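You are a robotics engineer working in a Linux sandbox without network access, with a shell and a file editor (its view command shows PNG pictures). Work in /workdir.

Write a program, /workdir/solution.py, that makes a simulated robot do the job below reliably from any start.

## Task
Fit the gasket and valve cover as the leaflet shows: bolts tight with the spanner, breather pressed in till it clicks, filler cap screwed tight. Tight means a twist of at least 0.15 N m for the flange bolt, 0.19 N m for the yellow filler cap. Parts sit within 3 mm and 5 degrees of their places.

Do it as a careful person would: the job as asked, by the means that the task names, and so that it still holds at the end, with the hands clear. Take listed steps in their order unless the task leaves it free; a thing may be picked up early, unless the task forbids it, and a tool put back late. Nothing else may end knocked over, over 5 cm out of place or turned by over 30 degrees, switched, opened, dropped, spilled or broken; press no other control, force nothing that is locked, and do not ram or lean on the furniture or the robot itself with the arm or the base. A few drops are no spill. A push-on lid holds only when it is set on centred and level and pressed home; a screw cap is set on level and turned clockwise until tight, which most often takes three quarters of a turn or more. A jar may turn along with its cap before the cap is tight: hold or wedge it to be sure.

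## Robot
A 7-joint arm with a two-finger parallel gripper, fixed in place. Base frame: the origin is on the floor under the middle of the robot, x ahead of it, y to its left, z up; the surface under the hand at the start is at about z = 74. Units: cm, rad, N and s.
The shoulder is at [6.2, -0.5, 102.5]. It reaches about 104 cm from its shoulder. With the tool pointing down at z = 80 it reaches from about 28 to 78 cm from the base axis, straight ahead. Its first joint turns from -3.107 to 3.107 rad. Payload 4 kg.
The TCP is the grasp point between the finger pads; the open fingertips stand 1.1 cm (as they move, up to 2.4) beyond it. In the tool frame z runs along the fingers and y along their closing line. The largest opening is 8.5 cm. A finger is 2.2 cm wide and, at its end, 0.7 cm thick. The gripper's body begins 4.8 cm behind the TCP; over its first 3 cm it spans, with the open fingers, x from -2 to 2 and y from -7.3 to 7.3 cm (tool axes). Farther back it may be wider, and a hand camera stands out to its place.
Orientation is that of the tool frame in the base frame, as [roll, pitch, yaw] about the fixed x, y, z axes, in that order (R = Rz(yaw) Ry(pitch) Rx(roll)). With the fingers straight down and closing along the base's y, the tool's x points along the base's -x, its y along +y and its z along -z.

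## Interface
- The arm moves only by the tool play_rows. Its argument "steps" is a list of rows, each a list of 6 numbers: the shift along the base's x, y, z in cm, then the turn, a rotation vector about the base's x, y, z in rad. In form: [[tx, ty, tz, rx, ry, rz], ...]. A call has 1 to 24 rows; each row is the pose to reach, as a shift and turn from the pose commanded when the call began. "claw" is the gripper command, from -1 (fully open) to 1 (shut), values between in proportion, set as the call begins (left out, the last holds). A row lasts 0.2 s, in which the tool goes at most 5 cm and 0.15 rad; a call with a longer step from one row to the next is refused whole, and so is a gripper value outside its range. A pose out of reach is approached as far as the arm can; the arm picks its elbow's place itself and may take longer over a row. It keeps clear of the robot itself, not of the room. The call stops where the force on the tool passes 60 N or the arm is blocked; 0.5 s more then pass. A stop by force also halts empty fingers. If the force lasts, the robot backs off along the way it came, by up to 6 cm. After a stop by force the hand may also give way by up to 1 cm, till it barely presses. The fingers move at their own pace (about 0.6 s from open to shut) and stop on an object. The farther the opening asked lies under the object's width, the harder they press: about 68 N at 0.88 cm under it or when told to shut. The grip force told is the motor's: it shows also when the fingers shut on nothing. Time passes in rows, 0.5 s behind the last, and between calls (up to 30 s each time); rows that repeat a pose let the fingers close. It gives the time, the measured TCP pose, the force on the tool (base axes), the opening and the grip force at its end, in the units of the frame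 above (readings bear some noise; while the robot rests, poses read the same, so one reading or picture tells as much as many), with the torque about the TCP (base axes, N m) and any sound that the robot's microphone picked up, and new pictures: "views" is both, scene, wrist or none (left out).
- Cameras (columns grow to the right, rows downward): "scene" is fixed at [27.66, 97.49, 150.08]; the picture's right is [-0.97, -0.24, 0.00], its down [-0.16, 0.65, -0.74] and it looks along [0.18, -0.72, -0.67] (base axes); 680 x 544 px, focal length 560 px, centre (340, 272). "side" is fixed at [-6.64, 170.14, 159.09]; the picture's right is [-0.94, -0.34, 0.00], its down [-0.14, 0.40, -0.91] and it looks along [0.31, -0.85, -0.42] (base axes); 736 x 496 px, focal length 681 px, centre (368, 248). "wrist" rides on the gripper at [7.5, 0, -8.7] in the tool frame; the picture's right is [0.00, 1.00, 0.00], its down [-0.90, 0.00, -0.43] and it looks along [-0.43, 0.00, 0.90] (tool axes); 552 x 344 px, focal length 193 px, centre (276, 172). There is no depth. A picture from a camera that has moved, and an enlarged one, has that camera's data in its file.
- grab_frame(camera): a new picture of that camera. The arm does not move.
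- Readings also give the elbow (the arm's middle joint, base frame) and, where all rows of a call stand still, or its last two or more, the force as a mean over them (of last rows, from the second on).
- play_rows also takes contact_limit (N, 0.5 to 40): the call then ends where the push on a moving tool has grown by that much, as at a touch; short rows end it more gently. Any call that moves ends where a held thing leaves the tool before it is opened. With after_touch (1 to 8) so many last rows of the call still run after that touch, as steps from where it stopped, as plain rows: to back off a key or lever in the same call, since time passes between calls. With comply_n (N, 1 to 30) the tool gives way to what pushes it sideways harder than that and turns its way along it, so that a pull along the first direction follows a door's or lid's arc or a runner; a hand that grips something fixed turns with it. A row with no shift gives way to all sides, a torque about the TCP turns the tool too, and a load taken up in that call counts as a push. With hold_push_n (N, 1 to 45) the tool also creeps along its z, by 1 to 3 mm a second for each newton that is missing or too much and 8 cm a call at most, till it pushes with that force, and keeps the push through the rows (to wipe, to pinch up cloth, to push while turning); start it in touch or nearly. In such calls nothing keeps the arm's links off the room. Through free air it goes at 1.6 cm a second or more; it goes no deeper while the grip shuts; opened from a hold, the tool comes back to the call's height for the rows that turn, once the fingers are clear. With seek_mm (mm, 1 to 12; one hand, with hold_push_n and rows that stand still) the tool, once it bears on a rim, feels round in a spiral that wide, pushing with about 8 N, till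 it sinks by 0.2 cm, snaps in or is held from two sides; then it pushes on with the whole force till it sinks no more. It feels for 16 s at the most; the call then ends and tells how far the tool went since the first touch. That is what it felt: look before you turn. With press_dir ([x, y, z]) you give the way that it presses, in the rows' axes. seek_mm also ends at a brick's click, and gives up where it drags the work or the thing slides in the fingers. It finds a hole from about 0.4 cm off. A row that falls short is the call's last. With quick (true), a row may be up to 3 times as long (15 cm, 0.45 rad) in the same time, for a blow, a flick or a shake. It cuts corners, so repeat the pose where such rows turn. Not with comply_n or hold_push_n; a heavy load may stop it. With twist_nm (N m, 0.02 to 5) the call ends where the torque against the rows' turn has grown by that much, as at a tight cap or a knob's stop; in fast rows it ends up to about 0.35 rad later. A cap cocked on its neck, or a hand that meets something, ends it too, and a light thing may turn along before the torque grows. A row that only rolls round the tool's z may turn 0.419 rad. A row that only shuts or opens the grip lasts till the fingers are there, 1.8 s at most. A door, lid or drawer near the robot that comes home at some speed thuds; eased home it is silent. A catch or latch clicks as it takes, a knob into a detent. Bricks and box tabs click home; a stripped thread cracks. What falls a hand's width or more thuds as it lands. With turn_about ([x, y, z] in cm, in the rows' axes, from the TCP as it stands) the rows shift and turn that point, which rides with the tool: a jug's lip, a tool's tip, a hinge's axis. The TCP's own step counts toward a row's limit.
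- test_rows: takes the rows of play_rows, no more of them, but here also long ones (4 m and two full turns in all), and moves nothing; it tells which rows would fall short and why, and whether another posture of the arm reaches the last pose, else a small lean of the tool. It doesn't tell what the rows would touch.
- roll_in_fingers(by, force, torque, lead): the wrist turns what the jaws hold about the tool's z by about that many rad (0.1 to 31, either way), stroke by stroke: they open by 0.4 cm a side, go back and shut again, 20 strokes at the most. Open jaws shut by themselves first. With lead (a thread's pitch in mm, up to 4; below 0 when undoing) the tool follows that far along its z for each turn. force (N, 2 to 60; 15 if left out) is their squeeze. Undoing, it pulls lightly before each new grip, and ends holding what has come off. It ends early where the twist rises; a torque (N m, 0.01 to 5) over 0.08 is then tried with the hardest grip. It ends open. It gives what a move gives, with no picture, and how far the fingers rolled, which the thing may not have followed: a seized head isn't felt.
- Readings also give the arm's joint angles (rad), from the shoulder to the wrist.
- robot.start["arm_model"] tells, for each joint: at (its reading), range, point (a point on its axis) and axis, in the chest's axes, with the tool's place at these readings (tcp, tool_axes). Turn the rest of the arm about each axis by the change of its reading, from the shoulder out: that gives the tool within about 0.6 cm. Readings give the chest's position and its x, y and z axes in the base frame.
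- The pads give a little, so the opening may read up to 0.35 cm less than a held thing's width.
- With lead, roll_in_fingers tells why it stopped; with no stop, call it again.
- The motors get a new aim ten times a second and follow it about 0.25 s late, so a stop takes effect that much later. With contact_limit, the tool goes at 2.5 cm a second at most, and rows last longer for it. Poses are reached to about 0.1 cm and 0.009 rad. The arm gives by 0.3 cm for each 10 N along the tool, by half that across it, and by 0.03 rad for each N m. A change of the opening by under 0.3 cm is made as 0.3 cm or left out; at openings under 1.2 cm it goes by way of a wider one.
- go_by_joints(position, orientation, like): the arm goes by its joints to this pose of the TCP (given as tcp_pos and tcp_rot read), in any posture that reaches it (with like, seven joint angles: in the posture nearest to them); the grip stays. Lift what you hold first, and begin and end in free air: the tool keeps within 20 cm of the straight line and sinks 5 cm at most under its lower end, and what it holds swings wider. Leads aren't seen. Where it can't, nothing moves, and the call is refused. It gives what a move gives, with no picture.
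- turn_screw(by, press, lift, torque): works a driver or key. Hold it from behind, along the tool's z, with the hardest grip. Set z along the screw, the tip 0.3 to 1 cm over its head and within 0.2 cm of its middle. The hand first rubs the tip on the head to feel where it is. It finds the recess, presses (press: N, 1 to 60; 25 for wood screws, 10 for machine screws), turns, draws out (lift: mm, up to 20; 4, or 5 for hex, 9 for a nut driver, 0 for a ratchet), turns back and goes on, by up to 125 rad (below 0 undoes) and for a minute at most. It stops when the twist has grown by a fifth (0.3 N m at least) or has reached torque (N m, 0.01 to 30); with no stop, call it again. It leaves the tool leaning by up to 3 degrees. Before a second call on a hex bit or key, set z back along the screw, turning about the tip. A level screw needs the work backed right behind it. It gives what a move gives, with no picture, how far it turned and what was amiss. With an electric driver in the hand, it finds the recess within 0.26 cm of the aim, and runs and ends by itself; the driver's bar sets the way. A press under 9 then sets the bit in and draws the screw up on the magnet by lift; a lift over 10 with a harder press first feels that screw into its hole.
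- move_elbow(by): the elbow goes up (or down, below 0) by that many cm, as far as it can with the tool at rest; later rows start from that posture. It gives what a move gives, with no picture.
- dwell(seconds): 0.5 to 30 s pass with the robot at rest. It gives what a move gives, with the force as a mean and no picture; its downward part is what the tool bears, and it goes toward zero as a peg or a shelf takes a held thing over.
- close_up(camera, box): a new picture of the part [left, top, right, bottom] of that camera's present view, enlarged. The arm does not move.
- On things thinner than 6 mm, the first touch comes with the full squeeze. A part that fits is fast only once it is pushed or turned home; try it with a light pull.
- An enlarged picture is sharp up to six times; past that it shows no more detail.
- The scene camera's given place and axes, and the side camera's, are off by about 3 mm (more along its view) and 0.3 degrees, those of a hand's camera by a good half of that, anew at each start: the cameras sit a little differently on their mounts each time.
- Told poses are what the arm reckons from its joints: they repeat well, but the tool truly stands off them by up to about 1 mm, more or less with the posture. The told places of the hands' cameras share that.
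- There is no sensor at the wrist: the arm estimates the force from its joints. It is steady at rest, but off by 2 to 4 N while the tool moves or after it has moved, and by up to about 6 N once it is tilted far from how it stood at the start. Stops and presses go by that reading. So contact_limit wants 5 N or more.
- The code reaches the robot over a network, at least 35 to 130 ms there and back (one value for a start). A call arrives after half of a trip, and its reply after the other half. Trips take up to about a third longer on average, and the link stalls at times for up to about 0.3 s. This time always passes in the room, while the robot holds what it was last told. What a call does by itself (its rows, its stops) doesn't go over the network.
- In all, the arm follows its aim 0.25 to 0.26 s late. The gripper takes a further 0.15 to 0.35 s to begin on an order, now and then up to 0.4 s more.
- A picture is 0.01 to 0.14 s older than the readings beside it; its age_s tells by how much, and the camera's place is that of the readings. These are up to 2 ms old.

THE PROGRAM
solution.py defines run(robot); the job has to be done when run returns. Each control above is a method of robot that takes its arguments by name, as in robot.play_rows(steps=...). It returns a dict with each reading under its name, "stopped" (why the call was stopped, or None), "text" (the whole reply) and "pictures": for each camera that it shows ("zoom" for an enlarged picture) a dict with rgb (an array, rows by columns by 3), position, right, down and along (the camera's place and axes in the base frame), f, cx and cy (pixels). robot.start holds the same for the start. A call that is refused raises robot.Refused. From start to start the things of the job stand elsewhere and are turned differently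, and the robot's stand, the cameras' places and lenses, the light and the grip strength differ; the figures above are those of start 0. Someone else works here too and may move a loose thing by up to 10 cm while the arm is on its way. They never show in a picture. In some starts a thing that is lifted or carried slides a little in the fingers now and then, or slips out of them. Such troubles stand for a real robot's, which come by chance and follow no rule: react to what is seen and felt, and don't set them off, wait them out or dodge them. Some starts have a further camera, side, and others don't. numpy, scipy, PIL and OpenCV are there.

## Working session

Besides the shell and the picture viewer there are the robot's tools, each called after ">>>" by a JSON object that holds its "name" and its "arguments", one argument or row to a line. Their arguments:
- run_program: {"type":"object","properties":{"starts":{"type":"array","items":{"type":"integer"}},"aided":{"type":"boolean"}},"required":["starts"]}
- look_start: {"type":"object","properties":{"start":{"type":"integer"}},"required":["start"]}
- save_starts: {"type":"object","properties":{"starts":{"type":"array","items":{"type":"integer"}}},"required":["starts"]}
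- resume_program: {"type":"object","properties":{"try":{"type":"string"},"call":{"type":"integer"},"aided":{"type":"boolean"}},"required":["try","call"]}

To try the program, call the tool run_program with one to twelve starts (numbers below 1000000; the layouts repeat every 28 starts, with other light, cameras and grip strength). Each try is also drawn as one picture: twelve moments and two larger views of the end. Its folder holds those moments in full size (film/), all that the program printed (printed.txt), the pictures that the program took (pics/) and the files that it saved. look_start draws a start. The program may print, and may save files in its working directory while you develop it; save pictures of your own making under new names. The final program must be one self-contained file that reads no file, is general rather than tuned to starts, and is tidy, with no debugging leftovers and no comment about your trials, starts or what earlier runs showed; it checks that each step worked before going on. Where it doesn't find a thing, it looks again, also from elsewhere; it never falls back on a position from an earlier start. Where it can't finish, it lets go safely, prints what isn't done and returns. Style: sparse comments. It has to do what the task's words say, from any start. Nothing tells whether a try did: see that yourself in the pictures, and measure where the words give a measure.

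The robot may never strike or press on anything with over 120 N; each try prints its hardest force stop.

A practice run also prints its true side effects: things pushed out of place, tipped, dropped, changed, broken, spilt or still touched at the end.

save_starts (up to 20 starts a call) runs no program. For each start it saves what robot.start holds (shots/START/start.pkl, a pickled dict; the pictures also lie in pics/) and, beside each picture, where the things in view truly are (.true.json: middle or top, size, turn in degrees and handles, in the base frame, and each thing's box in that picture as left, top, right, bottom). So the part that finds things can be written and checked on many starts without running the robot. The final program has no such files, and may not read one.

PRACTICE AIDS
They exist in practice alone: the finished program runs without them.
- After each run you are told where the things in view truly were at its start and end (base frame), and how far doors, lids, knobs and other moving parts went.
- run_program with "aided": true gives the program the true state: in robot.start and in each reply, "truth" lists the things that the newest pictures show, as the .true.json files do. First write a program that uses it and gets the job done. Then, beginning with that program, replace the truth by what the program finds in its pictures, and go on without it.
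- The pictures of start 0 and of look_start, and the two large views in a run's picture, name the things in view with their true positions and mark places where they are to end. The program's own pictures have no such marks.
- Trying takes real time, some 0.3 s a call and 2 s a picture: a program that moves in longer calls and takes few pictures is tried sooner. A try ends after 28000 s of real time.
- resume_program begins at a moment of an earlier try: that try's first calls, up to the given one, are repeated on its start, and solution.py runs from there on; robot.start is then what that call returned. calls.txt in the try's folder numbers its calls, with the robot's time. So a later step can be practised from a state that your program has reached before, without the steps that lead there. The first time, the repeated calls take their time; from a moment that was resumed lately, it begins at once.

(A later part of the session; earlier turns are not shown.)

```bash
cd /workdir && cat src/e_see.py src/f_bench.py
```

```text
# ---------------------------------------------------------------- seeing

def find_plate(views):
    """The green plate under the cylinder head, its x pointing away from the robot; or None."""
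    step, half = 0.5, (80, 100)
    frame = Pose([30, 0, TABLE + 0.8])
    plans = [view.plan(frame, half, step) for view in views]
    green = np.mean([green_cue(rgb) * seen for rgb, seen in plans], 0).astype(np.float32)
    gx, gy = np.meshgrid(*[np.arange(-44, 45) * step] * 2)
    best, found = 0.12, None
    for yaw in np.radians(np.arange(0, 180, 3)):
        u, v = np.abs(gx * np.cos(yaw) + gy * np.sin(yaw)), np.abs(gy * np.cos(yaw) - gx * np.sin(yaw))
        rim = (u < 9) & (v < 14) & ((u > 5.4) | (v > 12.7))
        kernel = np.where(rim, 1.0, -1.0 * ((u < 12) & (v < 17))) / rim.sum()
        _, score, _, spot = cv2.minMaxLoc(cv2.filter2D(green, -1, kernel, borderType=cv2.BORDER_CONSTANT))
        if score > best:
            p = frame(np.r_[np.array(spot) * step - half, 0])
            best, found = score, flat(p, bearing(p) + wrap(yaw - bearing(p), np.pi))
    return found


def find_leaflet(view, top):
    """The leaflet's stand behind the head, or None."""
    white = (grey_cue(view.rgb) * brightness(view.rgb)).astype(np.float32)
    along = np.linspace(-0.9, 0.9, 12)
    border = np.array([(a, s) for a in along for s in (-1, 1)] + [(s, a) for a in along for s in (-1, 1)])
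    outward = np.trunc(border) * [0.025, 0.035]
    places = np.stack(np.meshgrid(np.arange(10, 34, 0.7), np.arange(-22, 22, 0.7), [0]), -1).reshape(-1, 1, 3)
    best, found = 0.2, None
    for yaw in np.arange(-0.4, 0.41, 0.03):
        inner, outer = (sample(white, view.project(top(places + flat(np.zeros(3), yaw)(
            np.outer(b[:, 0], LEAFLET * Y) + np.outer(b[:, 1] + 1, LEAFLET * (X + Z) / 2)))))
            for b in (border - outward, border + outward))
        score = np.clip(inner - outer, -0.6, 0.6).mean(1)
        if score.max() > best:
            best, found = score.max(), top * flat(places[score.argmax(), 0], yaw)
    say('leaflet', best)  # DEV
    return found


def calibrate(finger_fits, block_fits):
    """The hand camera's true place against its told one, and the pose of the block that it saw."""
    block = block_fits[0].pose
    wobble = np.array([0.03] * 3 + [0.0008] * 3)
    prior = np.r_[[0.2] * 3, [0.004] * 3, 1, 1, 0.3, 1e-4, 1e-4, 0.1, np.tile(wobble, len(block_fits))]

    def misses(x):
        x = x * prior
        poses = [f.edges[0].view.tool for f in finger_fits]
        poses += [block * nudge(x[6:12]) * nudge(d) for d in x[12:].reshape(-1, 6)]
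        out = [x / prior]
        for fit, pose in zip(finger_fits + block_fits, poses):
            for e in fit.edges:
                moved = e.view.pose * (e.view.told * nudge(x[:6])).inv() * pose
                good = np.sqrt(e.weight) * (np.abs(e.misses(fit.pose)) < 1.5)
                out.append(e.misses(moved) * good * 6 / np.sqrt(len(good) + 20))
        return np.concatenate(out)

    x = least_squares(misses, np.zeros(len(prior)), diff_step=1e-4, method="lm").x * prior
    return nudge(x[:6]), block * nudge(x[6:12])


def unrolled(pose):
    """The pose turned about its x so that its y is level."""
    y = unit(np.cross(Z, pose.R[:, 0]))
    return Pose(pose.p, np.column_stack([pose.R[:, 0], y, np.cross(pose.R[:, 0], y)]))


def find(view, part, area, hiding=()):
    """The fits of what looks like the part in a view, lying in area (frame, half sizes)."""
    shape = part.shape
    turns = np.arange(3) * np.pi / 3 if part is cap else (0, np.pi)
    rest = part.rest.shifted(Z * (area[0].p[2] - TABLE))
    fits = []
    for score, pose in spot(view, shape, rest, part.cue, area, hiding, part.count + 1):
        if score < 0.3:
            break
        fit = max((Fit([view], shape, pose.turned(Z * a, pose(shape.middle)), part.freedom,
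                       1.5 if part is cover else 0.5, hiding) for a in turns), key=lambda f: f.quality)
        fit.score = score * fit.quality
        if fit.quality > 0.4:
            fits.append(fit)
    return fits


def hexagon(view, frame, across, reach=0.25, turn=np.pi / 6, rim=None):
    """A hexagon near the origin of frame, in its plane and with corners along x, perhaps inside a round rim.

    Returns its pose, its size against the one expected, and how clearly its sides show.
    """
    step, half = 0.01, 1.0 + reach
    level = np.log(view.plan(frame, (half, half), step)[0] + 20.0)
    gx, gy = (gaussian_filter(level, (1.4, 1.4, 0), order=o) for o in ((0, 1, 0), (1, 0, 0)))
    tensor = np.dstack([(gx * gx).sum(2), (gx * gy).sum(2), (gy * gy).sum(2)]).astype(np.float32)
    tensor = cv2.GaussianBlur(tensor, (0, 0), 1.0)
    facing = np.pi / 6 + np.arange(6)[:, None] * np.pi / 3 + np.zeros(9)
    points = (across / 2 + 1j * np.linspace(-0.23, 0.23, 9)) * np.exp(1j * facing)
    if rim:
        facing = np.vstack([facing, facing + np.linspace(-0.46, 0.46, 9)])
        points = np.vstack([points, rim * np.exp(1j * facing[6:])])

    def sides(centres, yaw, scale):
        at = (np.reshape(centres, (-1, 1)) + scale * points.ravel() * np.exp(1j * yaw)) / step
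        xx, xy, yy = np.moveaxis(sample(tensor, np.dstack([at.real, at.imag]) + round(half / step)), 2, 0)
        twice = 2 * (facing.ravel() + yaw)
        edge = np.sqrt(np.maximum((xx - yy) * np.cos(twice) + 2 * xy * np.sin(twice), 0))
        return np.log1p(edge / 0.015).reshape(len(at), -1, 9).mean(2)

    grid = np.arange(-reach, reach + 0.001, 0.02)
    centres = (grid + 1j * grid[:, None]).ravel()
    tries = [(yaw, scale) for yaw in np.arange(-turn, turn + 0.001, 0.05)
             for scale in ((0.92, 0.96, 1, 1.04, 1.08) if rim else (0.98, 1.02))]
    scores = np.array([sides(centres, *t).mean(1) for t in tries])
    k, c = np.unravel_index(scores.argmax(), scores.shape)
    x = np.r_[centres[c].real, centres[c].imag, tries[k]]
    x = minimize(lambda x: -sides(x[0] + 1j * x[1], *x[2:]).mean(), x, method="Nelder-Mead",
                 options=dict(initial_simplex=np.vstack([x, x + 0.012 * np.eye(4)]), xatol=5e-4)).x
    return frame * flat([x[0], x[1], 0], x[2]), x[3], np.sort(sides(x[0] + 1j * x[1], *x[2:])[0])[:4].mean()


# ---------------------------------------------------------------- keeping track of the bench

# What is fixed round the cylinder head, as boxes from the middle of its foot.
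FIXTURES = ([((-27, -64, -5), (60, 64, 0)), ((-9, -14, 0), (9, 14, 0.8)),
             ((-5.5, -13, 0), (5.5, 13, HEAD_HEIGHT)), ((-1.9, -11, 0), (1.9, 11, HEAD_HEIGHT + 2.6)),
             ((-19, -8, 0), (-16, 8, 2.2)), ((-19, -10, 0), (-16, 10, 0.4)),
             ((-19, 19.5, 0), (-16, 22.5, 2.2)), ((-19, 17.7, 0), (-16, 24.3, 0.4)),
             ((-19, -33, 0), (-16, -21, 0.9)), ((-2.2, -38.5, 0), (0.2, -22.5, 0.9))]
            + [((-8.7, y - 31.1, 0), (6.7, y - 29.9, 1.4)) for y in (-7.4, -2, 2, 7.4)]
            + [((x - 1.1, y - 1.1, HEAD_HEIGHT - 2), (x + 1.1, y + 1.1, HEAD_HEIGHT)) for x, y in BOLT_HOLES])
SURVEY = ((-12, -26), (-15, 8), (-14, 42), (6, 32))
SURVEY_AGAIN = ((10, 4), (6, -18), (-19, -10), (-19, 24), (0, 20), (0, 52), (-8, -46))
OUTLOOKS = sorted(((turn, back, aside, more) for turn in (0, 0.4, -0.4, 0.9, -0.9, 1.5, -1.5, np.pi)
                   for back in (0, 0.15, -0.15, 0.3, -0.3, 0.45, 0.6, 0.8) for aside in (0, 0.2, -0.2, 0.5, -0.5)
                   for more in (0, 4, 9)), key=lambda o: abs(o[0]) + 2 * np.hypot(o[1], o[2]) + 0.08 * o[3])


def corners(frame, x, y):
    return frame([[i * x, j * y, 0] for i in (-1, 1) for j in (-1, 1)])


class Bench:
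    """What is where, and the looking that finds it out."""

    def __init__(self, arm):
        self.arm = arm
        self.head = self.leaflet = None
        self.loose = {part: [] for part in PARTS}
        self.fitted = {part: [] for part in PARTS}

    @property
    def top(self):
        return self.head.at_height(TABLE)

    def obstacles(self, skip=None):
        items = [(self.top, low, high) for low, high in FIXTURES]
        sheet = self.leaflet * Pose(R=rot(Y * np.arctan2(LEAFLET[0], LEAFLET[2])))
        items.append((sheet, (-1.2, -LEAFLET[1] - 1.2, 0), (14, LEAFLET[1] + 1.2, np.hypot(*LEAFLET[::2]) + 1)))
        for part in PARTS:
            for pose in self.loose[part] + self.fitted[part]:
                items += part.boxes(pose) if pose is not skip else []
        return Boxes(items)

    def hiding(self):
        return HEAD.placed(self.head) + [piece for pose in self.fitted[cover] for piece in COVER.placed(pose)]

    def go(self, goal, q=None, load=None):
        self.arm.go(goal, self.obstacles(), q, load)

    def look(self, target, distance, yaw=None, unlike=None):
        """Brings the hand camera to see target as steeply as it can, and well aside from the view unlike."""
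        outward = heading(bearing(target - SHOULDER))
        yaw = bearing(outward) if yaw is None else yaw
        obstacles = self.obstacles()
        for turn, back, aside, more in OUTLOOKS:
            tilt = np.cross(outward, Z) * back + outward * aside
            sight = rot(tilt) @ Z
            if unlike and sight @ unit(unlike.pose.p - target) > np.cos(0.42):
                continue
            pose = self.arm.eye(target, distance + more, yaw + turn, tilt)
            q = posture(pose, 0.25)
            beam = np.array([np.r_[target + sight * d, 1.0] for d in range(7, 18, 2)])
            if q is not None and obstacles.gaps(beam).min() > 0 and obstacles.to_arm(q, hand_spheres(FULLY_OPEN)) > 2:
                return self.arm.go(pose, obstacles, q)
        raise Trouble("a place cannot be looked at")

    def balance(self, view, camera):
        rgb, seen = view.plan(self.top * Pose([-8, 0, 0]), (17, 60), 0.5)
        colour = np.median(rgb[seen], 0)
        self.arm.gain[camera] = self.arm.gain[camera] * BENCH_COLOUR * colour.sum() / colour

    def find_head(self):
        arm = self.arm
        plate = find_plate([arm.cameras["scene"], arm.cameras["wrist"]])
        if plate is None:
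            raise Trouble("the cylinder head was not found")
        self.head = plate.at_height(TABLE + HEAD_HEIGHT)
        self.balance(arm.cameras["scene"], "scene")
        self.leaflet = find_leaflet(arm.snap(plate.p, "scene", 999), self.top) or self.top * Pose(13 * X)
        self.look(self.top([-12, 0, 0]), 42, self.head.yaw)
        self.balance(arm.snap(self.head.p, margin=999), "wrist")
        self.head = Fit([arm.snap(corners(self.head, 7.6, 13), margin=3)], HEAD, self.head, (2, 2, 0, 0, 0, 0.1), 2.0).pose
        pads = Shape([finger_pieces(arm.opening, Pose())[k] for k in (0, 1, 4, 5)], finger_cue)
        fingers = Fit([arm.snap(arm.pose(pads.points), margin=0.3)], pads, arm.pose, [0.3] * 3 + [0.005] * 3, 0.4)
        block, fits = self.top * Pose([-17.5, 0, 2.2]), []
        for turn in (1.4, 0, -1.4):
            self.look(block.p, 24, self.head.yaw + turn)
            fits.append(Fit([arm.snap(block(BLOCK.points), margin=2)], BLOCK, block, (1, 1, 0.3, 0, 0, 0.05), 0.7))
        arm.correction["wrist"], block = calibrate([fingers], fits)
        dev_log('cal', fingers.quality, *[f.quality for f in fits])  # DEV
        self.look(self.head.p, 27, self.head.yaw)
        fit = Fit(self.tiles(self.head), HEAD, self.head, (1, 1, 0, 0, 0, 0.05), 0.8)
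        self.head = fit.pose
        say('head', self.head, fit.quality, 'corr', arm.correction["wrist"], 'block', self.head.inv() * block)  # DEV

    def tiles(self, frame, height=0.0):
        """Enlarged pictures of the two ends of the head, the gasket or the cover."""
        return [self.arm.snap(frame(cuboid((-7.6, 3 * s, 0), (7.6, 13 * s, height))), margin=1) for s in (-1, 1)]

    def pictures(self, part, pose):
        if part.large:
            return self.tiles(pose, part.shape.points[:, 2].max())
        return [self.arm.snap(pose(part.shape.points), margin=1.0)]

    def scan(self, place, parts):
        area = self.top * Pose([place[0], place[1], 0])
        self.look(area.p, 42, self.head.yaw)
        view = self.arm.snap(corners(area, 15, 24))
        return {part: find(view, part, (area, (20, 28)), self.hiding()) for part in parts}

    def unknown(self, part, fits):
        for fit in sorted(fits, key=lambda f: -f.score):
            middle = part.shape.middle
            if all(np.linalg.norm(fit.pose(middle) - pose(middle)) > 1.0 for pose in self.loose[part]):
                yield unrolled(fit.pose)

    def survey(self):
        scans = [self.scan(place, PARTS) for place in SURVEY]
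        for part in PARTS:
            for pose in self.unknown(part, [fit for scan in scans for fit in scan[part]]):
                if len(self.loose[part]) < part.count:
                    self.loose[part].append(pose)
            dev_log(part.name, *[(np.round(f.pose.p[:2]).tolist(), round(float(f.score), 2), round(float(f.quality), 2)) for s in scans for f in s[part]])  # DEV
        say('survey', *[dev_err(part, pose) for part in PARTS for pose in self.loose[part]])  # DEV

    def measure(self, part, guess):
        """The pose of a part that lies near guess, from two sides; None if it is not there."""
        shape, distance = part.shape, 26 if part.large else 20
        hiding = self.hiding() if guess.p[2] < self.head.p[2] - 1 else []
        self.look(guess(shape.middle), distance)
        views = self.pictures(part, guess)
        turns = (0, np.pi) if part.round else np.arange(3) * np.pi / 3 if part is cap else (0,)
        fit = max((Fit(views, shape, guess.turned(Z * a, guess(shape.middle)), part.freedom + ASKEW, 0.6, hiding)
                   for a in turns), key=lambda f: f.quality)
        if fit.quality < 0.4:
            say('not there', part.name, fit.quality)  # DEV
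            return None
        self.look(fit.pose(shape.middle), distance, unlike=views[0])
        views += self.pictures(part, fit.pose)
        free = Fit(views, shape, fit.pose, part.freedom + ASKEW, 0.5, hiding)
        lying = Fit(views, shape, flat(free.pose.p * [1, 1, 0], free.pose.yaw) * part.rest, part.freedom, 0.3, hiding)
        fit = lying if part.apart(free.pose, lying.pose) < (0.25 if part.round else 0.6) else free
        say('measure', part.name, fit is lying, part.apart(free.pose, lying.pose), free.quality, lying.quality, dev_err(part, fit.pose))  # DEV
        return None if free.quality < 0.4 else unrolled(fit.pose) if part.round else fit.pose

    def locate(self, part, guess=None):
        """Where a loose part lies now. If it is not at guess, it is looked for nearby and then all over."""
        places = SURVEY + SURVEY_AGAIN
        pose = guess and self.measure(part, guess)
        if guess:
            self.loose[part].remove(guess)
            places = (self.top.inv()(guess(part.shape.middle)),) + places
        for place in places:
            if not pose:
                candidates = self.unknown(part, self.scan(place, [part])[part])
                pose = next(filter(None, (self.measure(part, candidate) for candidate in candidates)), None)
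        if not pose:
            raise Trouble("the %s was not found" % part.name)
        self.loose[part].append(pose)
        return pose
```

```bash
cd /workdir && cat src/g_holds.py src/h_hand.py
```

```text
# ---------------------------------------------------------------- ways to hold things

UPRIGHT = rot(Y * np.pi / 2)
HOVER = 4.0


def pinch(at, yaw, lean, width):
    """The tool pose whose pads reach down to the point at, the hand leaning towards its camera."""
    pose = down(np.zeros(3), yaw).turned(np.cross(Z, heading(yaw)) * lean)
    middle, corner = pose([[0.65 * np.clip(k * lean, -1, 1), 0, fingertip(width) - 0.45] for k in (1.2, 1e3)])
    return pose.shifted(at - np.r_[middle[:2], corner[2] - 0.45])


class Hold:
    """tool is the grasp in the thing's frame, held the thing in the tool's frame once the jaws have squared it."""

    def __init__(self, tool, width, gape, cost, squared=None, direct=True):
        self.tool, self.width, self.gape, self.cost, self.direct = tool, width, gape, cost, direct
        self.held = (squared or tool).inv()


def gasket_holds():
    for x, y, cost in ((-4.72, 4.3, 0), (-4.72, -4.3, 0), (4.72, 0, 1)):
        for side in (-1, 1):
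            for lean in (0, -0.3, 0.3, -0.6):
                yield Hold(pinch([x, y, -0.1], side * np.pi / 2, lean, 1.35), 1.35, 3.0,
                           cost + (side * y > 0) + 3 * abs(lean), direct=abs(lean) < 0.4)
    for y in (-12.1, 12.1):
        for yaw in (0, np.pi):
            for lean in (0, -0.3, -0.6):
                yield Hold(pinch([0, y, -0.1], yaw, lean, 1.55), 1.55, 3.0, 2 + abs(lean), direct=False)


def cover_holds():
    for lean in np.radians([0, -8, 8, -16, 16, -24, 24, -32, 32, -40, -48]):
        for quarter in range(4):
            width, gape, cost = (4.0, 6.2, 0) if quarter % 2 else (8.0, FULLY_OPEN, 2.5)
            yield Hold(pinch([0, -0.3, 3.65], quarter * np.pi / 2, lean, width), width, gape, cost + 3 * abs(lean))


def cap_holds():
    for yaw in (0, np.pi):
        for lean in (0, -0.25, 0.25, -0.5, 0.5, -0.75):
            square = pinch([0, 0, 2.3], yaw, lean, 1.2)
            for skew in (0, 0.35, -0.35):
                yield Hold(square.turned(Z * skew, np.zeros(3)), 1.2, 3.0 + 2 * abs(skew), 2 * abs(lean) + 3 * abs(skew),
                           square)
    for yaw in np.arange(6) * np.pi / 3:
        for lean in (0, -0.25, 0.25, -0.5, 0.5, -0.75):
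            yield Hold(pinch([0, 0, 0.8], yaw, lean, 4.5), 4.5, 6.5, 1.5 + 2 * abs(lean))


def spanner_holds():
    for x, lean in ((-5.2, 0.0), (-5.2, 0.3), (-7.4, -0.35), (-9.0, -0.55), (-5.2, 0.6)):
        yield Hold(pinch([x, 0, -0.48], 0, lean, 0.9), 0.9, 2.6, abs(lean))


def rod_holds(width, depths, place, ends):
    """Holds across a lying bolt or breather, the camera on the side that will be up, and between its ends."""
    for lean in (0.5, 0.25, 0.05, -0.25, -0.5, -0.75):
        for depth in depths:
            square = pinch([place(lean), 0, -depth], np.pi, lean, width)
            cost = 0.8 * abs(lean - 0.3) + 4 * (depths[0] - depth)
            for skew, roll in [(s, 0) for s in (0, 0.3, -0.3, 0.6, -0.6)] + [(0, r) for r in (0.1, -0.1, 0.2, -0.2)]:
                tool = square.turned(Z * skew, X * place(lean))
                for room in (1.3, 0.7):
                    gape = room + 2.2 * np.tan(abs(skew)) + width / np.cos(skew)
                    more = 4 * abs(skew) + 8 * abs(roll) + 1.3 - room
                    lying = Pose(R=rot(X * roll))
                    yield Hold(lying * tool, width, gape, cost + more, lying * square, direct=lean >= 0)
            if lean <= 0.25:
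                yield Hold(pinch([place(0), 0, -depth], 0, lean, width), width, width + 1.2, cost, direct=False)
    length = ends[1] - ends[0]
    for yaw in (-np.pi / 2, np.pi / 2):
        for lean in (0, -0.25, 0.25, -0.5, 0.5, -0.75):
            for depth in (0.3, 0.1):
                yield Hold(pinch([sum(ends) / 2, 0, -depth], yaw, lean, length), length, length + 1.3,
                           3 + abs(lean) - depth, direct=False)


HOLDS = {part: sorted(holds, key=lambda hold: hold.cost) for part, holds in (
    (gasket, gasket_holds()), (cover, cover_holds()), (cap, cap_holds()), (spanner, spanner_holds()),
    (bolt, rod_holds(0.58, (0.42, 0.3, 0.18), lambda lean: 1.3 + 0.3 * abs(lean), (-0.83, 4.3))),
    (breather, rod_holds(1.9, (0.75, 0.5, 0.25), lambda lean: -1.3 - 0.5 * abs(lean), (-3.4, 1.2))))}


def ease(pose, obstacles, widths, rise=HOVER, clearance=0.04):
    """How awkward it is to come down to pose, and the posture above it; None if it cannot be done."""
    spheres = np.vstack([hand_spheres(round(w, 1)) for w in widths])
    needed = clearance + 0.6 * ramp(spheres[:, 2], 0.0, -7.0)
    gaps = obstacles.gaps(carried(pose, spheres)) - needed
    if gaps.min() < 0:
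        return None
    q = posture(pose)
    above = None if q is None else follow(q, between(pose, pose.shifted(rise * Z), 2))
    if above is None or obstacles.to_arm(q, HAND_BODY) < 0.6 or obstacles.to_arm(above, spheres) < 0.3:
        return None
    tight = max(1.0 - gaps[spheres[:, 2] < -2].min(), 0)
    return max(awkwardness(q), awkwardness(above)) + tight, above


def easiest(goals, held, obstacles, widths, **options):
    """The goal to which a held thing is brought most easily, as (cost, goal, posture above it); or None."""
    ways = [(ease(goal * held.inv(), obstacles, widths, **options), goal) for goal in goals]
    return min(((way[0], goal, way[1]) for way, goal in ways if way), key=lambda w: w[0], default=None)


def choose_hold(holds, thing, obstacles, onward):
    """The best of the holds as (cost, hold, posture above it), or None; onward gives a hold's later cost, or None."""
    best = None
    for hold in holds:
        if best and hold.cost >= best[0]:
            break
        way = ease(thing * hold.tool, obstacles, (hold.width, hold.gape))
        later = way and onward(hold, obstacles)
        if later is not None and (not best or hold.cost + way[0] + later < best[0]):
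            best = hold.cost + way[0] + later, hold, way[1]
    return best


def upright_at(point):
    return [Pose(point, rot(Z * a) @ UPRIGHT) for a in np.radians(np.arange(0, 360, 15))]


# ---------------------------------------------------------------- taking and setting down

def cloud(points, spacing, radius, margin=0.0):
    """Spheres that fill the box round points, widened by margin."""
    low, high = points.min(0) - margin * (X + Y), points.max(0) + margin * (X + Y)
    return balls(*[np.linspace(a, b, int(np.ceil((b - a) / spacing)) + 1) for a, b in zip(low, high)], radius)


def towards(goals, room=1.4, rise=HOVER):
    """What it costs a hold to bring its part to one of the goals and to open there by room."""
    def onward(hold, obstacles):
        way = easiest(goals, hold.held, obstacles, (hold.width, min(hold.width + room, FULLY_OPEN)), rise=rise)
        return way and way[0]

    return onward


def remembered(onward):
    memo = {}

    def cost(hold, obstacles):
        key = tuple(np.round(hold.held(np.eye(3)).ravel(), 1))
        if key not in memo:
            memo[key] = onward(hold, obstacles)
        return memo[key]

    return cost


class Hand:
    def __init__(self, arm, bench):
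        self.arm, self.bench = arm, bench
        self.part = self.hold = self.held = self.seen = self.origin = None

    @property
    def thing(self):
        return self.arm.pose * self.held

    def take(self, part, onward):
        """Picks up a part in a hold that onward accepts, first moving it to a better place if need be."""
        bench, onward = self.bench, remembered(onward)
        direct = [hold for hold in HOLDS[part] if hold.direct]

        def effort(thing):
            for penalty, holds, later in ((0, direct, onward), (50, HOLDS[part], lambda *_: 0)):
                choice = choose_hold(holds, thing, bench.obstacles(thing), later)
                if choice:
                    return penalty + choice[0]
            return np.inf

        thing = min(bench.loose[part], key=effort, default=None)
        for _ in range(4):
            thing = bench.locate(part, thing)
            choice = choose_hold(direct, thing, bench.obstacles(thing), onward)
            if choice:
                return self.grasp(part, thing, *choice[1:])
            thing = self.move_aside(part, thing, lambda place, obstacles: choose_hold(direct[:12], place, obstacles, onward))
        raise Trouble("the %s cannot be taken as it is needed" % part.name)

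    def free_places(self, part, thing, obstacles):
        top, middle = self.bench.top, part.shape.middle * (X + Y)
        lying = part.rest.shifted(Z * (TABLE - part.rest(part.shape.points)[:, 2].min()) - middle)
        footprint = cloud(lying(part.shape.points) * (X + Y) + Z * (TABLE + 0.4), 1.0, 0.3, 1.2 if part.large else 3.5)
        spots = [top([x, y, -TABLE]) for x in range(-16, 9, 3) for y in range(-50, 51, 3)]
        spots.sort(key=lambda p: np.linalg.norm((p - thing.p)[:2]) + 2 * abs(np.linalg.norm((p - SHOULDER)[:2]) - 54))
        for p in spots:
            if obstacles.gaps(np.r_[p + Z * (TABLE + 7.1), 7.0][None]) > 0:
                for yaw in np.arange(12) * np.pi / 6:
                    if obstacles.gaps(carried(flat(p, yaw), footprint)).min() > 0:
                        yield flat(p, yaw) * lying

    def move_aside(self, part, thing, suits):
        obstacles = self.bench.obstacles(thing)
        places = list(islice((p for p in self.free_places(part, thing, obstacles) if suits(p, obstacles)), 24))
        choice = choose_hold(HOLDS[part], thing, obstacles, remembered(towards(places)))
        say('aside', part.name, len(places), bool(choice))  # DEV
        if not choice:
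            dev_mark(DEV['job'], 'stuck')  # DEV
            raise Trouble("the %s cannot be reached" % part.name)
        self.grasp(part, thing, *choice[1:])
        return self.put_down(places)

    def grasp(self, part, thing, hold, q):
        arm, bench = self.arm, self.bench
        arm.grip(hold.gape)
        bench.go((thing * hold.tool).shifted(HOVER * Z), q)
        fit = Fit(bench.pictures(part, thing), part.shape, thing, part.freedom, 0.4)
        now = unrolled(fit.pose) if part.round else fit.pose
        say('grasp', part.name, HOLDS[part].index(hold), hold.cost, hold.gape, 'hover', thing.inv() * now, fit.quality)  # DEV
        if fit.quality < 0.3 or part.apart(now, thing) > (0.8 if part.large else 0.4):
            raise Trouble("the %s is no longer where it was" % part.name)
        goal = now * hold.tool
        arm.settle(goal, contact_limit=10)
        if np.linalg.norm(arm.pose.p - goal.p) < 0.25:
            arm.grip(hold.width - 0.35 if part is gasket else 0)
        if abs(arm.opening - hold.width) > 0.3:
            last()  # DEV
            arm.grip(hold.gape)
            arm.shift(HOVER * Z)
            raise Trouble("the %s was not gripped" % part.name)
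        bench.loose[part].remove(thing)
        self.part, self.hold, self.origin = part, hold, now
        self.held = hold.held.shifted(arm.pose.inv()(goal.p) * (X + Z))
        if hold.direct and not part.large:
            self.seen = self.sighted(self.held * now.inv() * fit.pose)[0]
        arm.shift(HOVER * Z, step=0.8, contact_limit=25)
        self.check()

    def check(self):
        if abs(self.arm.opening - self.hold.width) > 0.35:
            part, self.part = self.part, None
            self.bench.loose[part].append(flat(self.thing.p * (X + Y), self.origin.yaw) * part.rest)
            raise Trouble("the %s slipped out of the fingers" % part.name)

    def sighted(self, guess):
        """The held part in the tool's frame as the hand camera sees it, and how far that looks from guess."""
        arm, part = self.arm, self.part
        pivot = Pose(Z * (fingertip(arm.opening) - 0.5))
        if part.round:
            pivot = guess * Pose(X * guess.inv()(pivot.p))
        freedom = (0.6, 0.04, 0.4, 0.4 if part is bolt else 0.02, 0.15, 0.02)
        shape = part.shape.moved(pivot.inv() * guess)
        views = (self.bench.pictures(part, arm.pose * guess) if part.large
                 else [arm.snap((arm.pose * pivot)(shape.points), margin=0.8)])
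        fit = Fit(views, shape, arm.pose * pivot, freedom, 0.5)
        change = max(np.abs(e.misses(fit.pose) - e.misses(arm.pose * pivot)).max(initial=0) / e.scale for e in fit.edges)
        say('sighted', part.name, (arm.pose * pivot).inv() * fit.pose, fit.quality, change, 'prior', dev_err(part, self.thing, arm.pose))  # DEV
        return arm.pose.inv() * fit.pose * pivot.inv() * guess, change

    def watch(self):
        """Follows any slide of the part in the fingers."""
        self.check()
        if self.part.large:
            self.held = self.sighted(self.held)[0]
        elif self.hold.direct:
            seen, change = self.sighted(self.seen)
            if change > 0.08:
                self.held, self.seen = seen * self.seen.inv() * self.held, seen
                say('SLID', dev_err(self.part, self.thing, self.arm.pose))  # DEV

    def carry(self, goals, room=1.4, rise=HOVER):
        """Brings the part over the goal that is easiest to reach, and returns that goal."""
        widths = (self.hold.width, min(self.hold.width + room, FULLY_OPEN))
        way = easiest(goals, self.hold.held, self.bench.obstacles(), widths, rise=rise)
        if not way:
            raise Trouble("the %s cannot be brought to its place" % self.part.name)
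        _, goal, q = way
        load = carried(self.held, cloud(self.part.shape.points, 3.0, 0.1))
        try:
            self.bench.go((goal * self.hold.held.inv()).shifted(rise * Z), q, load)
        finally:
            self.check()
        self.watch()
        return goal

    def steer(self, goal, point=(0, 0, 0)):
        """Brings the part to goal, most exactly at its point."""
        stop = self.arm.settle(goal * self.held.inv(), self.held(point), contact_limit=10)
        self.check()
        return stop

    def lower(self, goal, force, beyond=0.4):
        """Lowers the part until it bears on something; returns how far above goal that is."""
        for _ in range(2):
            before = self.thing.p[2] - goal.p[2]
            self.arm.shift(-(before + beyond) * Z, step=0.15, contact_limit=force)
            self.check()
            left = self.thing.p[2] - goal.p[2]
            if left < 0.3:
                break
        return left

    def release(self, width, away=HOVER * Z):
        """Lets go and draws back; returns where the part was left."""
        part, thing, self.part = self.part, self.thing, None
        self.bench.loose[part].append(thing)
        self.arm.grip(min(width, FULLY_OPEN))
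        self.arm.shift(away, step=0.8, contact_limit=25)
        return thing

    def put_down(self, places):
        goal = self.carry(places)
        self.steer(goal.shifted(0.7 * Z))
        self.lower(goal, 8, beyond=0.15)
        return self.release(self.hold.width + 1.4)

    def let_go(self):
        """Gets clear after a mishap, putting back whatever is still held."""
        arm = self.arm
        if self.part is None and arm.reply["finger_force"] > 5:
            arm.grip(min(arm.opening + 1.2, FULLY_OPEN))
        arm.shift(3 * Z, contact_limit=25)
        if self.part:
            try:
                self.put_down([self.origin])
            except Trouble:
                if self.part:
                    self.lower(self.origin, 8)
                    self.release(self.hold.width + 1.4)
```

```bash
cd /workdir && cat src/i_job.py src/z_dev.py; cat exp/none.py; cat dev/ed.py; cat dev/mk.sh
```

```text
# ---------------------------------------------------------------- the job

BOLT_TWIST, CAP_TWIST = 0.6, 0.6
BOLT_TIP = np.array([4.3, 0, 0])
THREAD = 0.55
HEX_TOP, HEX_ACROSS = 0.83, 0.98
JAW_HEIGHT = HEX_TOP - 0.26
STANDOFF = 2.0
SWEEP = np.radians(np.arange(0, 66, 5))


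def jaws_at(centre, slope, yaw, off):
    """The spanner with its jaws drawn off a bolt's centre, the shaft rising by slope."""
    along = heading(yaw + JAW_ANGLE)
    return flat(centre - off * along, yaw).turned(np.cross(Z, along) * slope, centre)


class Job:
    def __init__(self, robot):
        self.arm = Arm(robot)
        self.bench = Bench(self.arm)
        self.hand = Hand(self.arm, self.bench)
        self.spanner_rest = None

    @property
    def mouths(self):
        return self.bench.fitted[cover][0](np.column_stack([BOLT_HOLES, np.full(len(BOLT_HOLES), BOSS_HEIGHT)]))

    def fix(self, part, thing, seat):
        self.bench.loose[part].remove(thing)
        self.bench.fitted[part].append(seat)

    def inspect(self, part, thing, seat, allowed):
        """Checks that the gasket or the cover lies on its seat."""
        bench = self.bench
        bench.look(bench.head.p, 27, bench.head.yaw)
        fit = Fit(bench.pictures(part, seat), part.shape, seat, (0.5, 0.5, 0.3, 0.05, 0.05, 0.03), 0.5)
        level = Fit([e.view for e in fit.edges[::len(fit.edges) // 2]], part.shape, flat(fit.pose.p, fit.pose.yaw).at_height(seat.p[2]), FLAT_FREEDOM, 0.2)
        say('laid', part.name, seat.inv() * fit.pose, fit.quality, seat.inv() * level.pose, level.quality, dev_err(part, level.pose), tru(part.name))  # DEV
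        if level.quality < 0.4 or part.apart(level.pose, seat) > allowed or part.apart(fit.pose, level.pose) > 0.5:
            bench.loose[part] = [fit.pose]
            raise Trouble("the %s does not lie on its seat" % part.name)
        self.fix(part, thing, level.pose)

    def lay_gasket(self):
        hand, seat = self.hand, self.bench.head
        hand.take(gasket, towards([seat.shifted(Z)]))
        hand.carry([seat.shifted(Z)])
        goal = seat * Pose(0.7 * Z, rot(np.cross(seat.inv()(self.arm.pose.p) * X, Z) * 0.013))
        hand.steer(goal.shifted(Z))
        hand.lower(goal, 6)
        self.inspect(gasket, hand.release(2.0), seat, 0.25)

    def lay_cover(self):
        hand, seat = self.hand, self.bench.head.shifted(GASKET_THICK * Z)
        hand.take(cover, towards([seat]))
        hand.carry([seat])
        hand.steer(seat.shifted(Z))
        say('lower', hand.lower(seat, 10))
        self.inspect(cover, hand.release(hand.hold.gape), seat, 0.25)

    def stand_over(self, point, yaws, widths, skip, rise):
        """Brings the open fingers over point, as upright as the arm can; returns the pose with their tips on it."""
        arm, obstacles = self.arm, self.bench.obstacles(skip)
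        back = np.cross(heading(bearing(point - SHOULDER)), Z)
        for lean in np.arange(0, 0.3, 0.02):
            poses = [down(point + Z * fingertip(widths[0]), yaw).turned(back * lean, point) for yaw in yaws]
            way = easiest(poses, Pose(), obstacles, widths, rise=rise)
            if way:
                say('over', lean, way[2])  # DEV
                arm.grip(widths[1])
                self.bench.go(way[1].shifted(rise * Z), way[2])
                return way[1]
        raise Trouble("the hand cannot get over a part")

    def insert_bolt(self, k):
        arm, bench, hand, mouth = self.arm, self.bench, self.hand, self.mouths[k]
        goals = upright_at(mouth + 3.0 * Z)
        hand.take(bolt, towards(goals, 2.0))
        goal = hand.carry(goals, 2.0, 3.0)
        arm.snap([mouth, mouth + 6 * Z], 'scene', 2)  # DEV
        hand.steer(goal.shifted(1.6 * Z), BOLT_TIP)
        say('aim', dev_err(bolt, hand.thing), (hand.thing(BOLT_TIP) - mouth))  # DEV
        if hand.lower(goal, 6, beyond=0) > 0.5:
            say('SEEK', hand.thing(BOLT_TIP) - mouth)  # DEV
            arm.play([arm.aim] * 3, hold_push_n=8, seek_mm=5, press_dir=[0, 0, -1])
            last()  # DEV
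            if hand.thing.p[2] - goal.p[2] > 1.0 or np.linalg.norm((hand.thing.p - mouth)[:2]) > 0.7:
                raise Trouble("the bolt did not go into its hole")
        backwards = -unit(arm.pose.R[:, 2] * (X + Y))
        arm.grip(2.6)
        thing = hand.release(2.6, 3 * backwards + Z)
        standing = Pose(mouth + THREAD * Z, goal.R)
        fit = Fit([arm.snap(mouth + 1.5 * Z, margin=2.5)], BOLT_HEAD, standing, (0.3, 0.05, 0.05, 0.4, 0, 0), 0.4)
        say('stands', standing.inv() * fit.pose, fit.quality, dev_err(bolt, standing))  # DEV
        if fit.quality < 0.4:
            raise Trouble("the bolt does not stand in its hole")
        self.fix(bolt, thing, standing)

    def run_down(self, k):
        """Turns a bolt in with a light grip, only as far as it runs freely."""
        arm, bolts, mouth = self.arm, self.bench.fitted[bolt], self.mouths[k]
        pose = self.stand_over(bolts[k].p + 0.3 * Z, np.arange(8) * np.pi / 4, (HEX_ACROSS, 2.2), bolts[k], 2.0)
        if arm.settle(pose, contact_limit=10):
            raise Trouble("the fingers did not get round the bolt's head")
        for _ in range(4):
            stop = arm.call("roll_in_fingers", by=31, force=7, torque=0.04, lead=1.0)
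            last(); say(dev_err(bolt, Pose(mouth, UPRIGHT)))  # DEV
            if stop or arm.reply["fingers rolled"] < 12:
                break
        arm.shift(2 * Z, contact_limit=25)
        bolts[k] = Pose(mouth, bolts[k].R)

    def swing_of(self, k, held, obstacles):
        """The easiest stretch through which the spanner can turn a bolt, as (cost, slope, last yaw); or None."""
        centre = self.mouths[k] + JAW_HEIGHT * Z
        shaft = balls(np.arange(-15.5, -1.9, 0.5), [-0.4, 0.4], [0], 0.38)
        for slope in (0.06, 0.13, 0.22):
            ways = []
            for yaw in np.arange(0, 2 * np.pi - 0.01, SWEEP[1]):
                way = True
                for jaws in (jaws_at(centre, slope, yaw, off) for off in (0, STANDOFF)):
                    way = (way and obstacles.gaps(carried(jaws, shaft)).min() > 0
                           and ease(jaws * held.inv(), obstacles, (1.0,), 2.0, 0.25))
                ways.append(way)
            swings = [((ways * 2)[i:i + len(SWEEP)], i * SWEEP[1]) for i in range(len(ways))]
            swings = [(max(way[0] for way in swing) + 5 * slope, slope, yaw) for swing, yaw in swings
                      if all(swing) and np.abs(np.diff([way[1] for way in swing], axis=0)).max() < 1.2]
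            if swings:
                return min(swings)
        return None

    def take_spanner(self, k):
        def onward(hold, obstacles):
            swings = [self.swing_of(n, hold.held, obstacles) for n in range(k, bolt.count)]
            return swings[0] and np.mean([swing[0] if swing else 20 for swing in swings])

        self.hand.take(spanner, onward)
        self.spanner_rest = self.spanner_rest or self.hand.origin

    def return_spanner(self):
        hand = self.hand
        if hand.part is None:
            hand.take(spanner, towards([self.spanner_rest]))
        thing = self.bench.locate(spanner, hand.put_down([self.spanner_rest]))
        if spanner.apart(thing, self.spanner_rest) > 3:
            raise Trouble("the spanner is not back on its rest")

    def twist(self, centre):
        return self.arm.torque[2] + np.cross(self.arm.pose.p - centre, self.arm.force)[2] / 100

    def tighten(self, k):
        arm, hand = self.arm, self.hand
        if hand.part and not self.swing_of(k, hand.hold.held, self.bench.obstacles()):
            self.return_spanner()
        if not hand.part:
            self.take_spanner(k)
        centre = self.mouths[k] + JAW_HEIGHT * Z
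        _, slope, end = self.swing_of(k, hand.hold.held, self.bench.obstacles())
        jaws = partial(jaws_at, centre, slope)

        def circle_to(a, b):
            arm.play([jaws(yaw, STANDOFF) * hand.held.inv() for yaw in np.r_[np.linspace(a, b, 16), b]])

        yaw = end + SWEEP[-1] - np.pi / 6
        hand.carry([jaws(yaw, STANDOFF)], 0.0, 2.0)
        hand.steer(jaws(yaw, STANDOFF))
        for _ in range(12):
            view = arm.snap([hand.thing.p, centre], margin=1.4)
            head, size, clarity = hexagon(view, flat(centre + (HEX_TOP - JAW_HEIGHT) * Z, 0), HEX_ACROSS)
            say('hex', head.p - self.mouths[k], head.yaw, size, clarity, 'spanner', dev_err(spanner, hand.thing))  # DEV
            centre[:2] = head.p[:2]
            start = end + SWEEP[-1] - (end + SWEEP[-1] + JAW_ANGLE - head.yaw) % (np.pi / 3)
            circle_to(yaw, start)
            yaw, twists = start, [0.0]
            hand.steer(jaws(yaw, 1.7))
            arm.line(jaws(yaw, 0.1) * hand.held.inv(), step=0.2, contact_limit=10)
            engaged = np.linalg.norm(hand.thing.p - centre) < 0.4
            while engaged and yaw > end + 0.05 and min(twists[-2:]) < BOLT_TWIST:
                yaw -= np.radians(5)
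                arm.play([jaws(yaw, 0.1) * hand.held.inv()] * 3, twist_nm=0.8)
                twists.append(self.twist(centre))
            say('stroke', engaged, np.degrees([start, end]), np.round(twists, 2))  # DEV
            arm.line(jaws(yaw, STANDOFF) * hand.held.inv(), step=0.4)
            hand.watch()
            if min(twists[-2:]) >= BOLT_TWIST:
                arm.shift(2 * Z)
                return
        raise Trouble("a bolt did not come tight")

    def press_breather(self):
        arm, hand = self.arm, self.hand
        goals = upright_at(self.bench.fitted[cover][0](GROMMET))
        hand.take(breather, towards(goals))
        goal = hand.carry(goals, rise=3.0)
        arm.snap([goal.p, goal.p + 6 * Z], 'scene', 2)  # DEV
        hand.steer(goal.shifted(1.6 * Z), 1.2 * X)
        say('aim', dev_err(breather, hand.thing))  # DEV
        arm.heard = ""
        say(hand.lower(goal, 6))
        start = arm.force[2]
        for _ in range(18):
            if "snap" in arm.heard or arm.force[2] - start > 48 or arm.play([arm.aim.shifted(-0.15 * Z)] * 3):
                break
        say('pressed', arm.heard, arm.force[2] - start, hand.thing.p - goal.p, tru('breather'))  # DEV
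        arm.shift(Z * 0.012 * max(arm.force[2] - start, 0), step=0.2)
        thing = hand.release(hand.hold.width + 1.4, Z - 3 * unit(arm.pose.R[:, 2] * (X + Y)))
        if "snap" not in arm.heard:
            raise Trouble("the breather did not click in")
        self.fix(breather, thing, goal)

    def set_cap(self):
        hand = self.hand
        goals = [flat(self.bench.fitted[cover][0](FILLER - 0.2 * Z), yaw) for yaw in np.arange(12) * np.pi / 6]
        hand.take(cap, towards(goals, rise=2.0))
        goal = hand.carry(goals, rise=2.0)
        hand.steer(goal.shifted(0.7 * Z))
        say('aim', dev_err(cap, hand.thing), hand.lower(goal, 6))
        self.fix(cap, hand.release(hand.hold.width + 1.4, 2.8 * Z), goal)

    def screw_cap(self):
        arm, thing = self.arm, self.bench.fitted[cap][0]
        pose = self.stand_over(thing.p + 2.35 * Z, (thing.yaw, thing.yaw + np.pi), (1.2, 3.2), thing, 1.8)
        fit = Fit(self.bench.pictures(cap, thing), CAP, thing, FLAT_FREEDOM, 0.4)
        say('cap', thing.inv() * fit.pose, fit.quality, tru('cap'))  # DEV
        arm.settle(pose, contact_limit=10)
        for _ in range(6):
            arm.grip(0)
            arm.play([arm.aim.turned(-Z * a, thing.p) for a in np.linspace(0, np.pi, 24)], hold_push_n=6, twist_nm=0.5)
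            last(); say(tru('cap'))  # DEV
            if arm.reply["stopped"]:
                twists = []
                while len(twists) < 8 and max(twists, default=0) < CAP_TWIST:
                    arm.play([arm.aim.turned(-Z * 0.02, thing.p)] * 3)
                    twists.append(self.twist(thing.p))
                say(np.round(twists, 2))  # DEV
                if twists[-1] >= CAP_TWIST:
                    arm.play([arm.pose] * 2)
                    arm.grip(3.2)
                    arm.shift(2.2 * Z)
                    return
            arm.grip(5.6)
            pose = pose.turned(pose.R[:, 2] * -wrap(arm.pose.yaw - pose.yaw)).at_height(arm.pose.p[2])
            turns = [pose.turned(-pose.R[:, 2] * a) for a in np.linspace(0, np.pi, 23)]
            arm.play(turns + turns[-1:])
        raise Trouble("the filler cap did not come tight")

    def stand_clear(self):
        self.bench.look(self.bench.top([-10, 0, 0]), 42, self.bench.head.yaw)

    def steps(self):
        bolts = range(bolt.count)
        return ([("find the cylinder head", self.bench.find_head), ("find the parts", self.bench.survey),
                 ("lay the gasket", self.lay_gasket), ("lay the cover", self.lay_cover)]
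                + [("%s bolt %d" % (name, k + 1), partial(step, k)) for k in bolts
                   for name, step in (("insert", self.insert_bolt), ("run down", self.run_down))]
                + [("tighten bolt %d" % (k + 1), partial(self.tighten, k)) for k in bolts]
                + [("put the spanner back", self.return_spanner), ("press the breather in", self.press_breather),
                   ("set the filler cap on", self.set_cap), ("screw the filler cap tight", self.screw_cap)])

    def attempt(self, name, step, tries=3):
        for _ in range(tries):
            try:
                step()
                return True
            except (Trouble, self.arm.robot.Refused) as trouble:
                print("%s: %s" % (name, trouble))
                dev_trouble(name, trouble)  # DEV
                self.hand.let_go()
        return False


def run(robot):
    robot = DevRobot(robot)  # DEV
    job = Job(robot)
    steps = job.steps()
    steps = dev_steps(job, steps)  # DEV
    while steps and job.attempt(*steps[0]):
        del steps[0]
    if job.bench.head:
        job.attempt("stand clear", job.stand_clear)
    print("Not done: " + ", ".join(name for name, _ in steps) if steps else "Done.")
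    dev_end(steps)  # DEV


# DEV-ONLY SECTION
import pickle, inspect, time
DEV = dict(n=0, truth=None, log=None)
STD = ('clock','tcp_pos','tcp_rot','ft_force','torque','opening','finger_force','joint angles','elbow','chest position','chest axes',"joints allow a turn about the tool's z of")
def dev_log(*a):
    if DEV['log'] is None: DEV['log'] = open('log.txt', 'w')
    builtins.print(*a, file=DEV['log'], flush=True)
def dev_picture(reply, view, camera):
    DEV['n'] += 1
    who = [f.function for f in inspect.stack(0)[2:6]]
    view.number = DEV['n']
    pic = dict(reply['pictures']['zoom']); pic['rgb'] = cv2.imencode('.png', view.rgb)[1]
    pickle.dump(dict(pic=pic, p=view.tool.p, R=view.tool.R, cp=view.pose.p, cR=view.pose.R, truth=reply.get('truth'), opening=view.opening, who=who, camera=camera), open('v%03d.pkl' % DEV['n'], 'wb'))
    dev_log('PIC', DEV['n'], camera, who)
class DevRobot:
    def __init__(self, robot):
        self.r = robot; self.Refused = robot.Refused; self.n = 0
        s = dict(robot.start)
        if 'arm_model' not in s or s.get('clock', 1) > 0:
            s = dict(robot.dwell(seconds=0.5)); s['pictures'] = {}
            for k in ('wrist', 'scene', 'side'):
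                s['pictures'][k] = robot.grab_frame(camera=k)['pictures'][k]
            self.n = 4
        self.start = s
    def __getattr__(self, name):
        def f(**kw):
            r = getattr(self.r, name)(**kw)
            self.n += 1
            if r.get('truth'): DEV['truth'] = r['truth']
            if 'tcp_pos' in r:
                k = {a: round(b, 2) if isinstance(b, float) else b for a, b in kw.items() if a not in ('steps', 'like', 'position', 'orientation')}
                extra = [l for l in r['text'].split('\n') if l.split(':')[0] not in STD and l != r['stopped'] and not l.startswith('stops so')]
                who = [x.function for x in inspect.stack(0)[1:7] if x.function not in ('play', 'line', 'call', 'shift', 'run', '<module>')][:2]
                DEV['line'] = ' '.join(map(str, (self.n, r['clock'], name[:4], k, r['tcp_pos'], r['tcp_rot'], 'F', r['ft_force'], 'T', r['torque'], 'o', r['opening'], r['finger_force'], (r['stopped'] or '').split('; the commanded')[0], extra or '')))
                dev_log(DEV['line'], '/'.join(who), 'q', r['joint angles'])
            return r
        return f
def say(*a):
    a = [np.round(x, 2).tolist() if isinstance(x, (np.ndarray, float)) else '<%s %s>' % (np.round(x.p, 2).tolist(), np.round(np.degrees(rotvec(x.R)), 1).tolist()) if isinstance(x, Pose) else x for x in a]
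    dev_log('#', *a)
def last(tag=''): dev_log('#', DEV['line'])
def tru(name): return [t for t in DEV['truth'] or [] if name in t['name']]

def dev_fit(fit, views):
    import os
    DEV['f'] = DEV.get('f', 0) + 1
    rec = [(getattr(e.view, 'number', 0), e.view.project(fit.pose(e.points)).astype(np.float32), e.found.astype(np.float32), e.weight.astype(np.float32)) for e in fit.edges]
    pickle.dump((rec, fit.quality, fit.pose.p, fit.pose.R), open('fits.pkl', 'ab'))
def tru(name): return [(t['centre'], t['yaw'], t['tilt']) for t in DEV['truth'] or [] if name in t['name']]

def dev_err(part, pose, frame=None):
    c = pose(part.shape.middle * ([1, 0, 0] if part is spanner else 1)); T = tru(part.name)
    if not T: return part.name[:3] + '?'
    t = min(T, key=lambda t: np.linalg.norm(t[0] - c)); d = np.array(t[0]) - c
    if frame: d = d @ frame.R
    return '%s(%d,%d,%d;%d)' % (part.name[:3], *np.round(d * 10), t[2])
def dev_enc(x):
    if isinstance(x, Pose): return ('POSE', x.p.tolist(), x.R.tolist())
    if isinstance(x, Part): return ('PART', PARTS.index(x))
    if isinstance(x, Hold): return [('HOLD', i, HOLDS[p].index(x)) for i, p in enumerate(PARTS) if x in HOLDS[p]][0]
    if isinstance(x, np.ndarray): return ('ARR', x.tolist())
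    if isinstance(x, dict): return {dev_enc(k): dev_enc(v) for k, v in x.items() if not isinstance(v, (Arm, Bench, View, Hand))}
    if isinstance(x, list): return [dev_enc(v) for v in x]
    if isinstance(x, np.generic): return x.item()
    return x if isinstance(x, (int, float, str, set, tuple)) else None
def dev_dec(x):
    if isinstance(x, tuple) and x and x[0] == 'POSE': return Pose(x[1], x[2])
    if isinstance(x, tuple) and x and x[0] == 'PART': return PARTS[x[1]]
    if isinstance(x, tuple) and x and x[0] == 'HOLD': return HOLDS[PARTS[x[1]]][x[2]]
    if isinstance(x, tuple) and x and x[0] == 'ARR': return np.array(x[1])
    if isinstance(x, dict): return {dev_dec(k): dev_dec(v) for k, v in x.items()}
    if isinstance(x, list): return [dev_dec(v) for v in x]
    return x
def dev_mark(job, name):
    dev_log('MARK', name, job.arm.robot.n, DEV.get('name'), 'cpu %.0f' % time.process_time())
    open('state_%s.txt' % name, 'w').write(repr(dev_enc(dict(step=DEV.get('step'), n=job.arm.robot.n, arm=dict(correction=job.arm.correction, gain=job.arm.gain, aim=job.arm.aim), bench=vars(job.bench), hand=vars(job.hand), job=vars(job)))))
STATE = None
STOP = 99
def dev_steps(job, steps):
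    DEV['job'], DEV['troubles'], first = job, [], 0
    if STATE:
        s = dev_dec(STATE); first = s['step']
        for o, k in ((job.arm, 'arm'), (job.bench, 'bench'), (job.hand, 'hand'), (job, 'job')): vars(o).update({a: b for a, b in s[k].items() if b is not None})
        job.arm.robot.n += s['n']
    def wrapped(i, name, step):
        def f():
            again = DEV.get('step') == i
            DEV['step'], DEV['name'], DEV['again'] = i, name, DEV['again'] + 'r' if again else ''
            dev_mark(job, str(i) + DEV['again']); step()
        return name, f
    return [wrapped(i, *s) for i, s in enumerate(steps)][first:STOP]
def dev_trouble(name, trouble):
    dev_log('# TROUBLE', name, trouble); DEV['troubles'].append('%d %s' % (DEV['step'], str(trouble)[:60]))
import builtins
def print(*a): dev_log('PRINT', *a)
def dev_end(steps):
    builtins.print('FAILED at ' + steps[0][0] if steps else 'DONE', '; '.join(DEV['troubles']))
    dev_log('# END', 'FAILED at ' + steps[0][0] if steps else 'DONE')

def sub(path, a, b):
    path='/workdir/src/'+path; s=open(path).read(); assert s.count(a)>=1,(path,a); open(path,'w').write(s.replace(a,b))
def cut(path, a, b, new):
    path='/workdir/src/'+path; s=open(path).read(); i=s.index(a); j=s.index(b,i+1) if b else len(s); open(path,'w').write(s[:i]+new+s[j:])
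#!/bin/bash
export OMP_NUM_THREADS=1 OPENBLAS_NUM_THREADS=1
L=${@:-$(seq 0 27)}
echo $L | tr ' ' '\n' | xargs -P2 -n1 python3 /workdir/dev/mock.py 2>&1 | sort -n -s -k1,1 | cut -c1-260 | head -40
```

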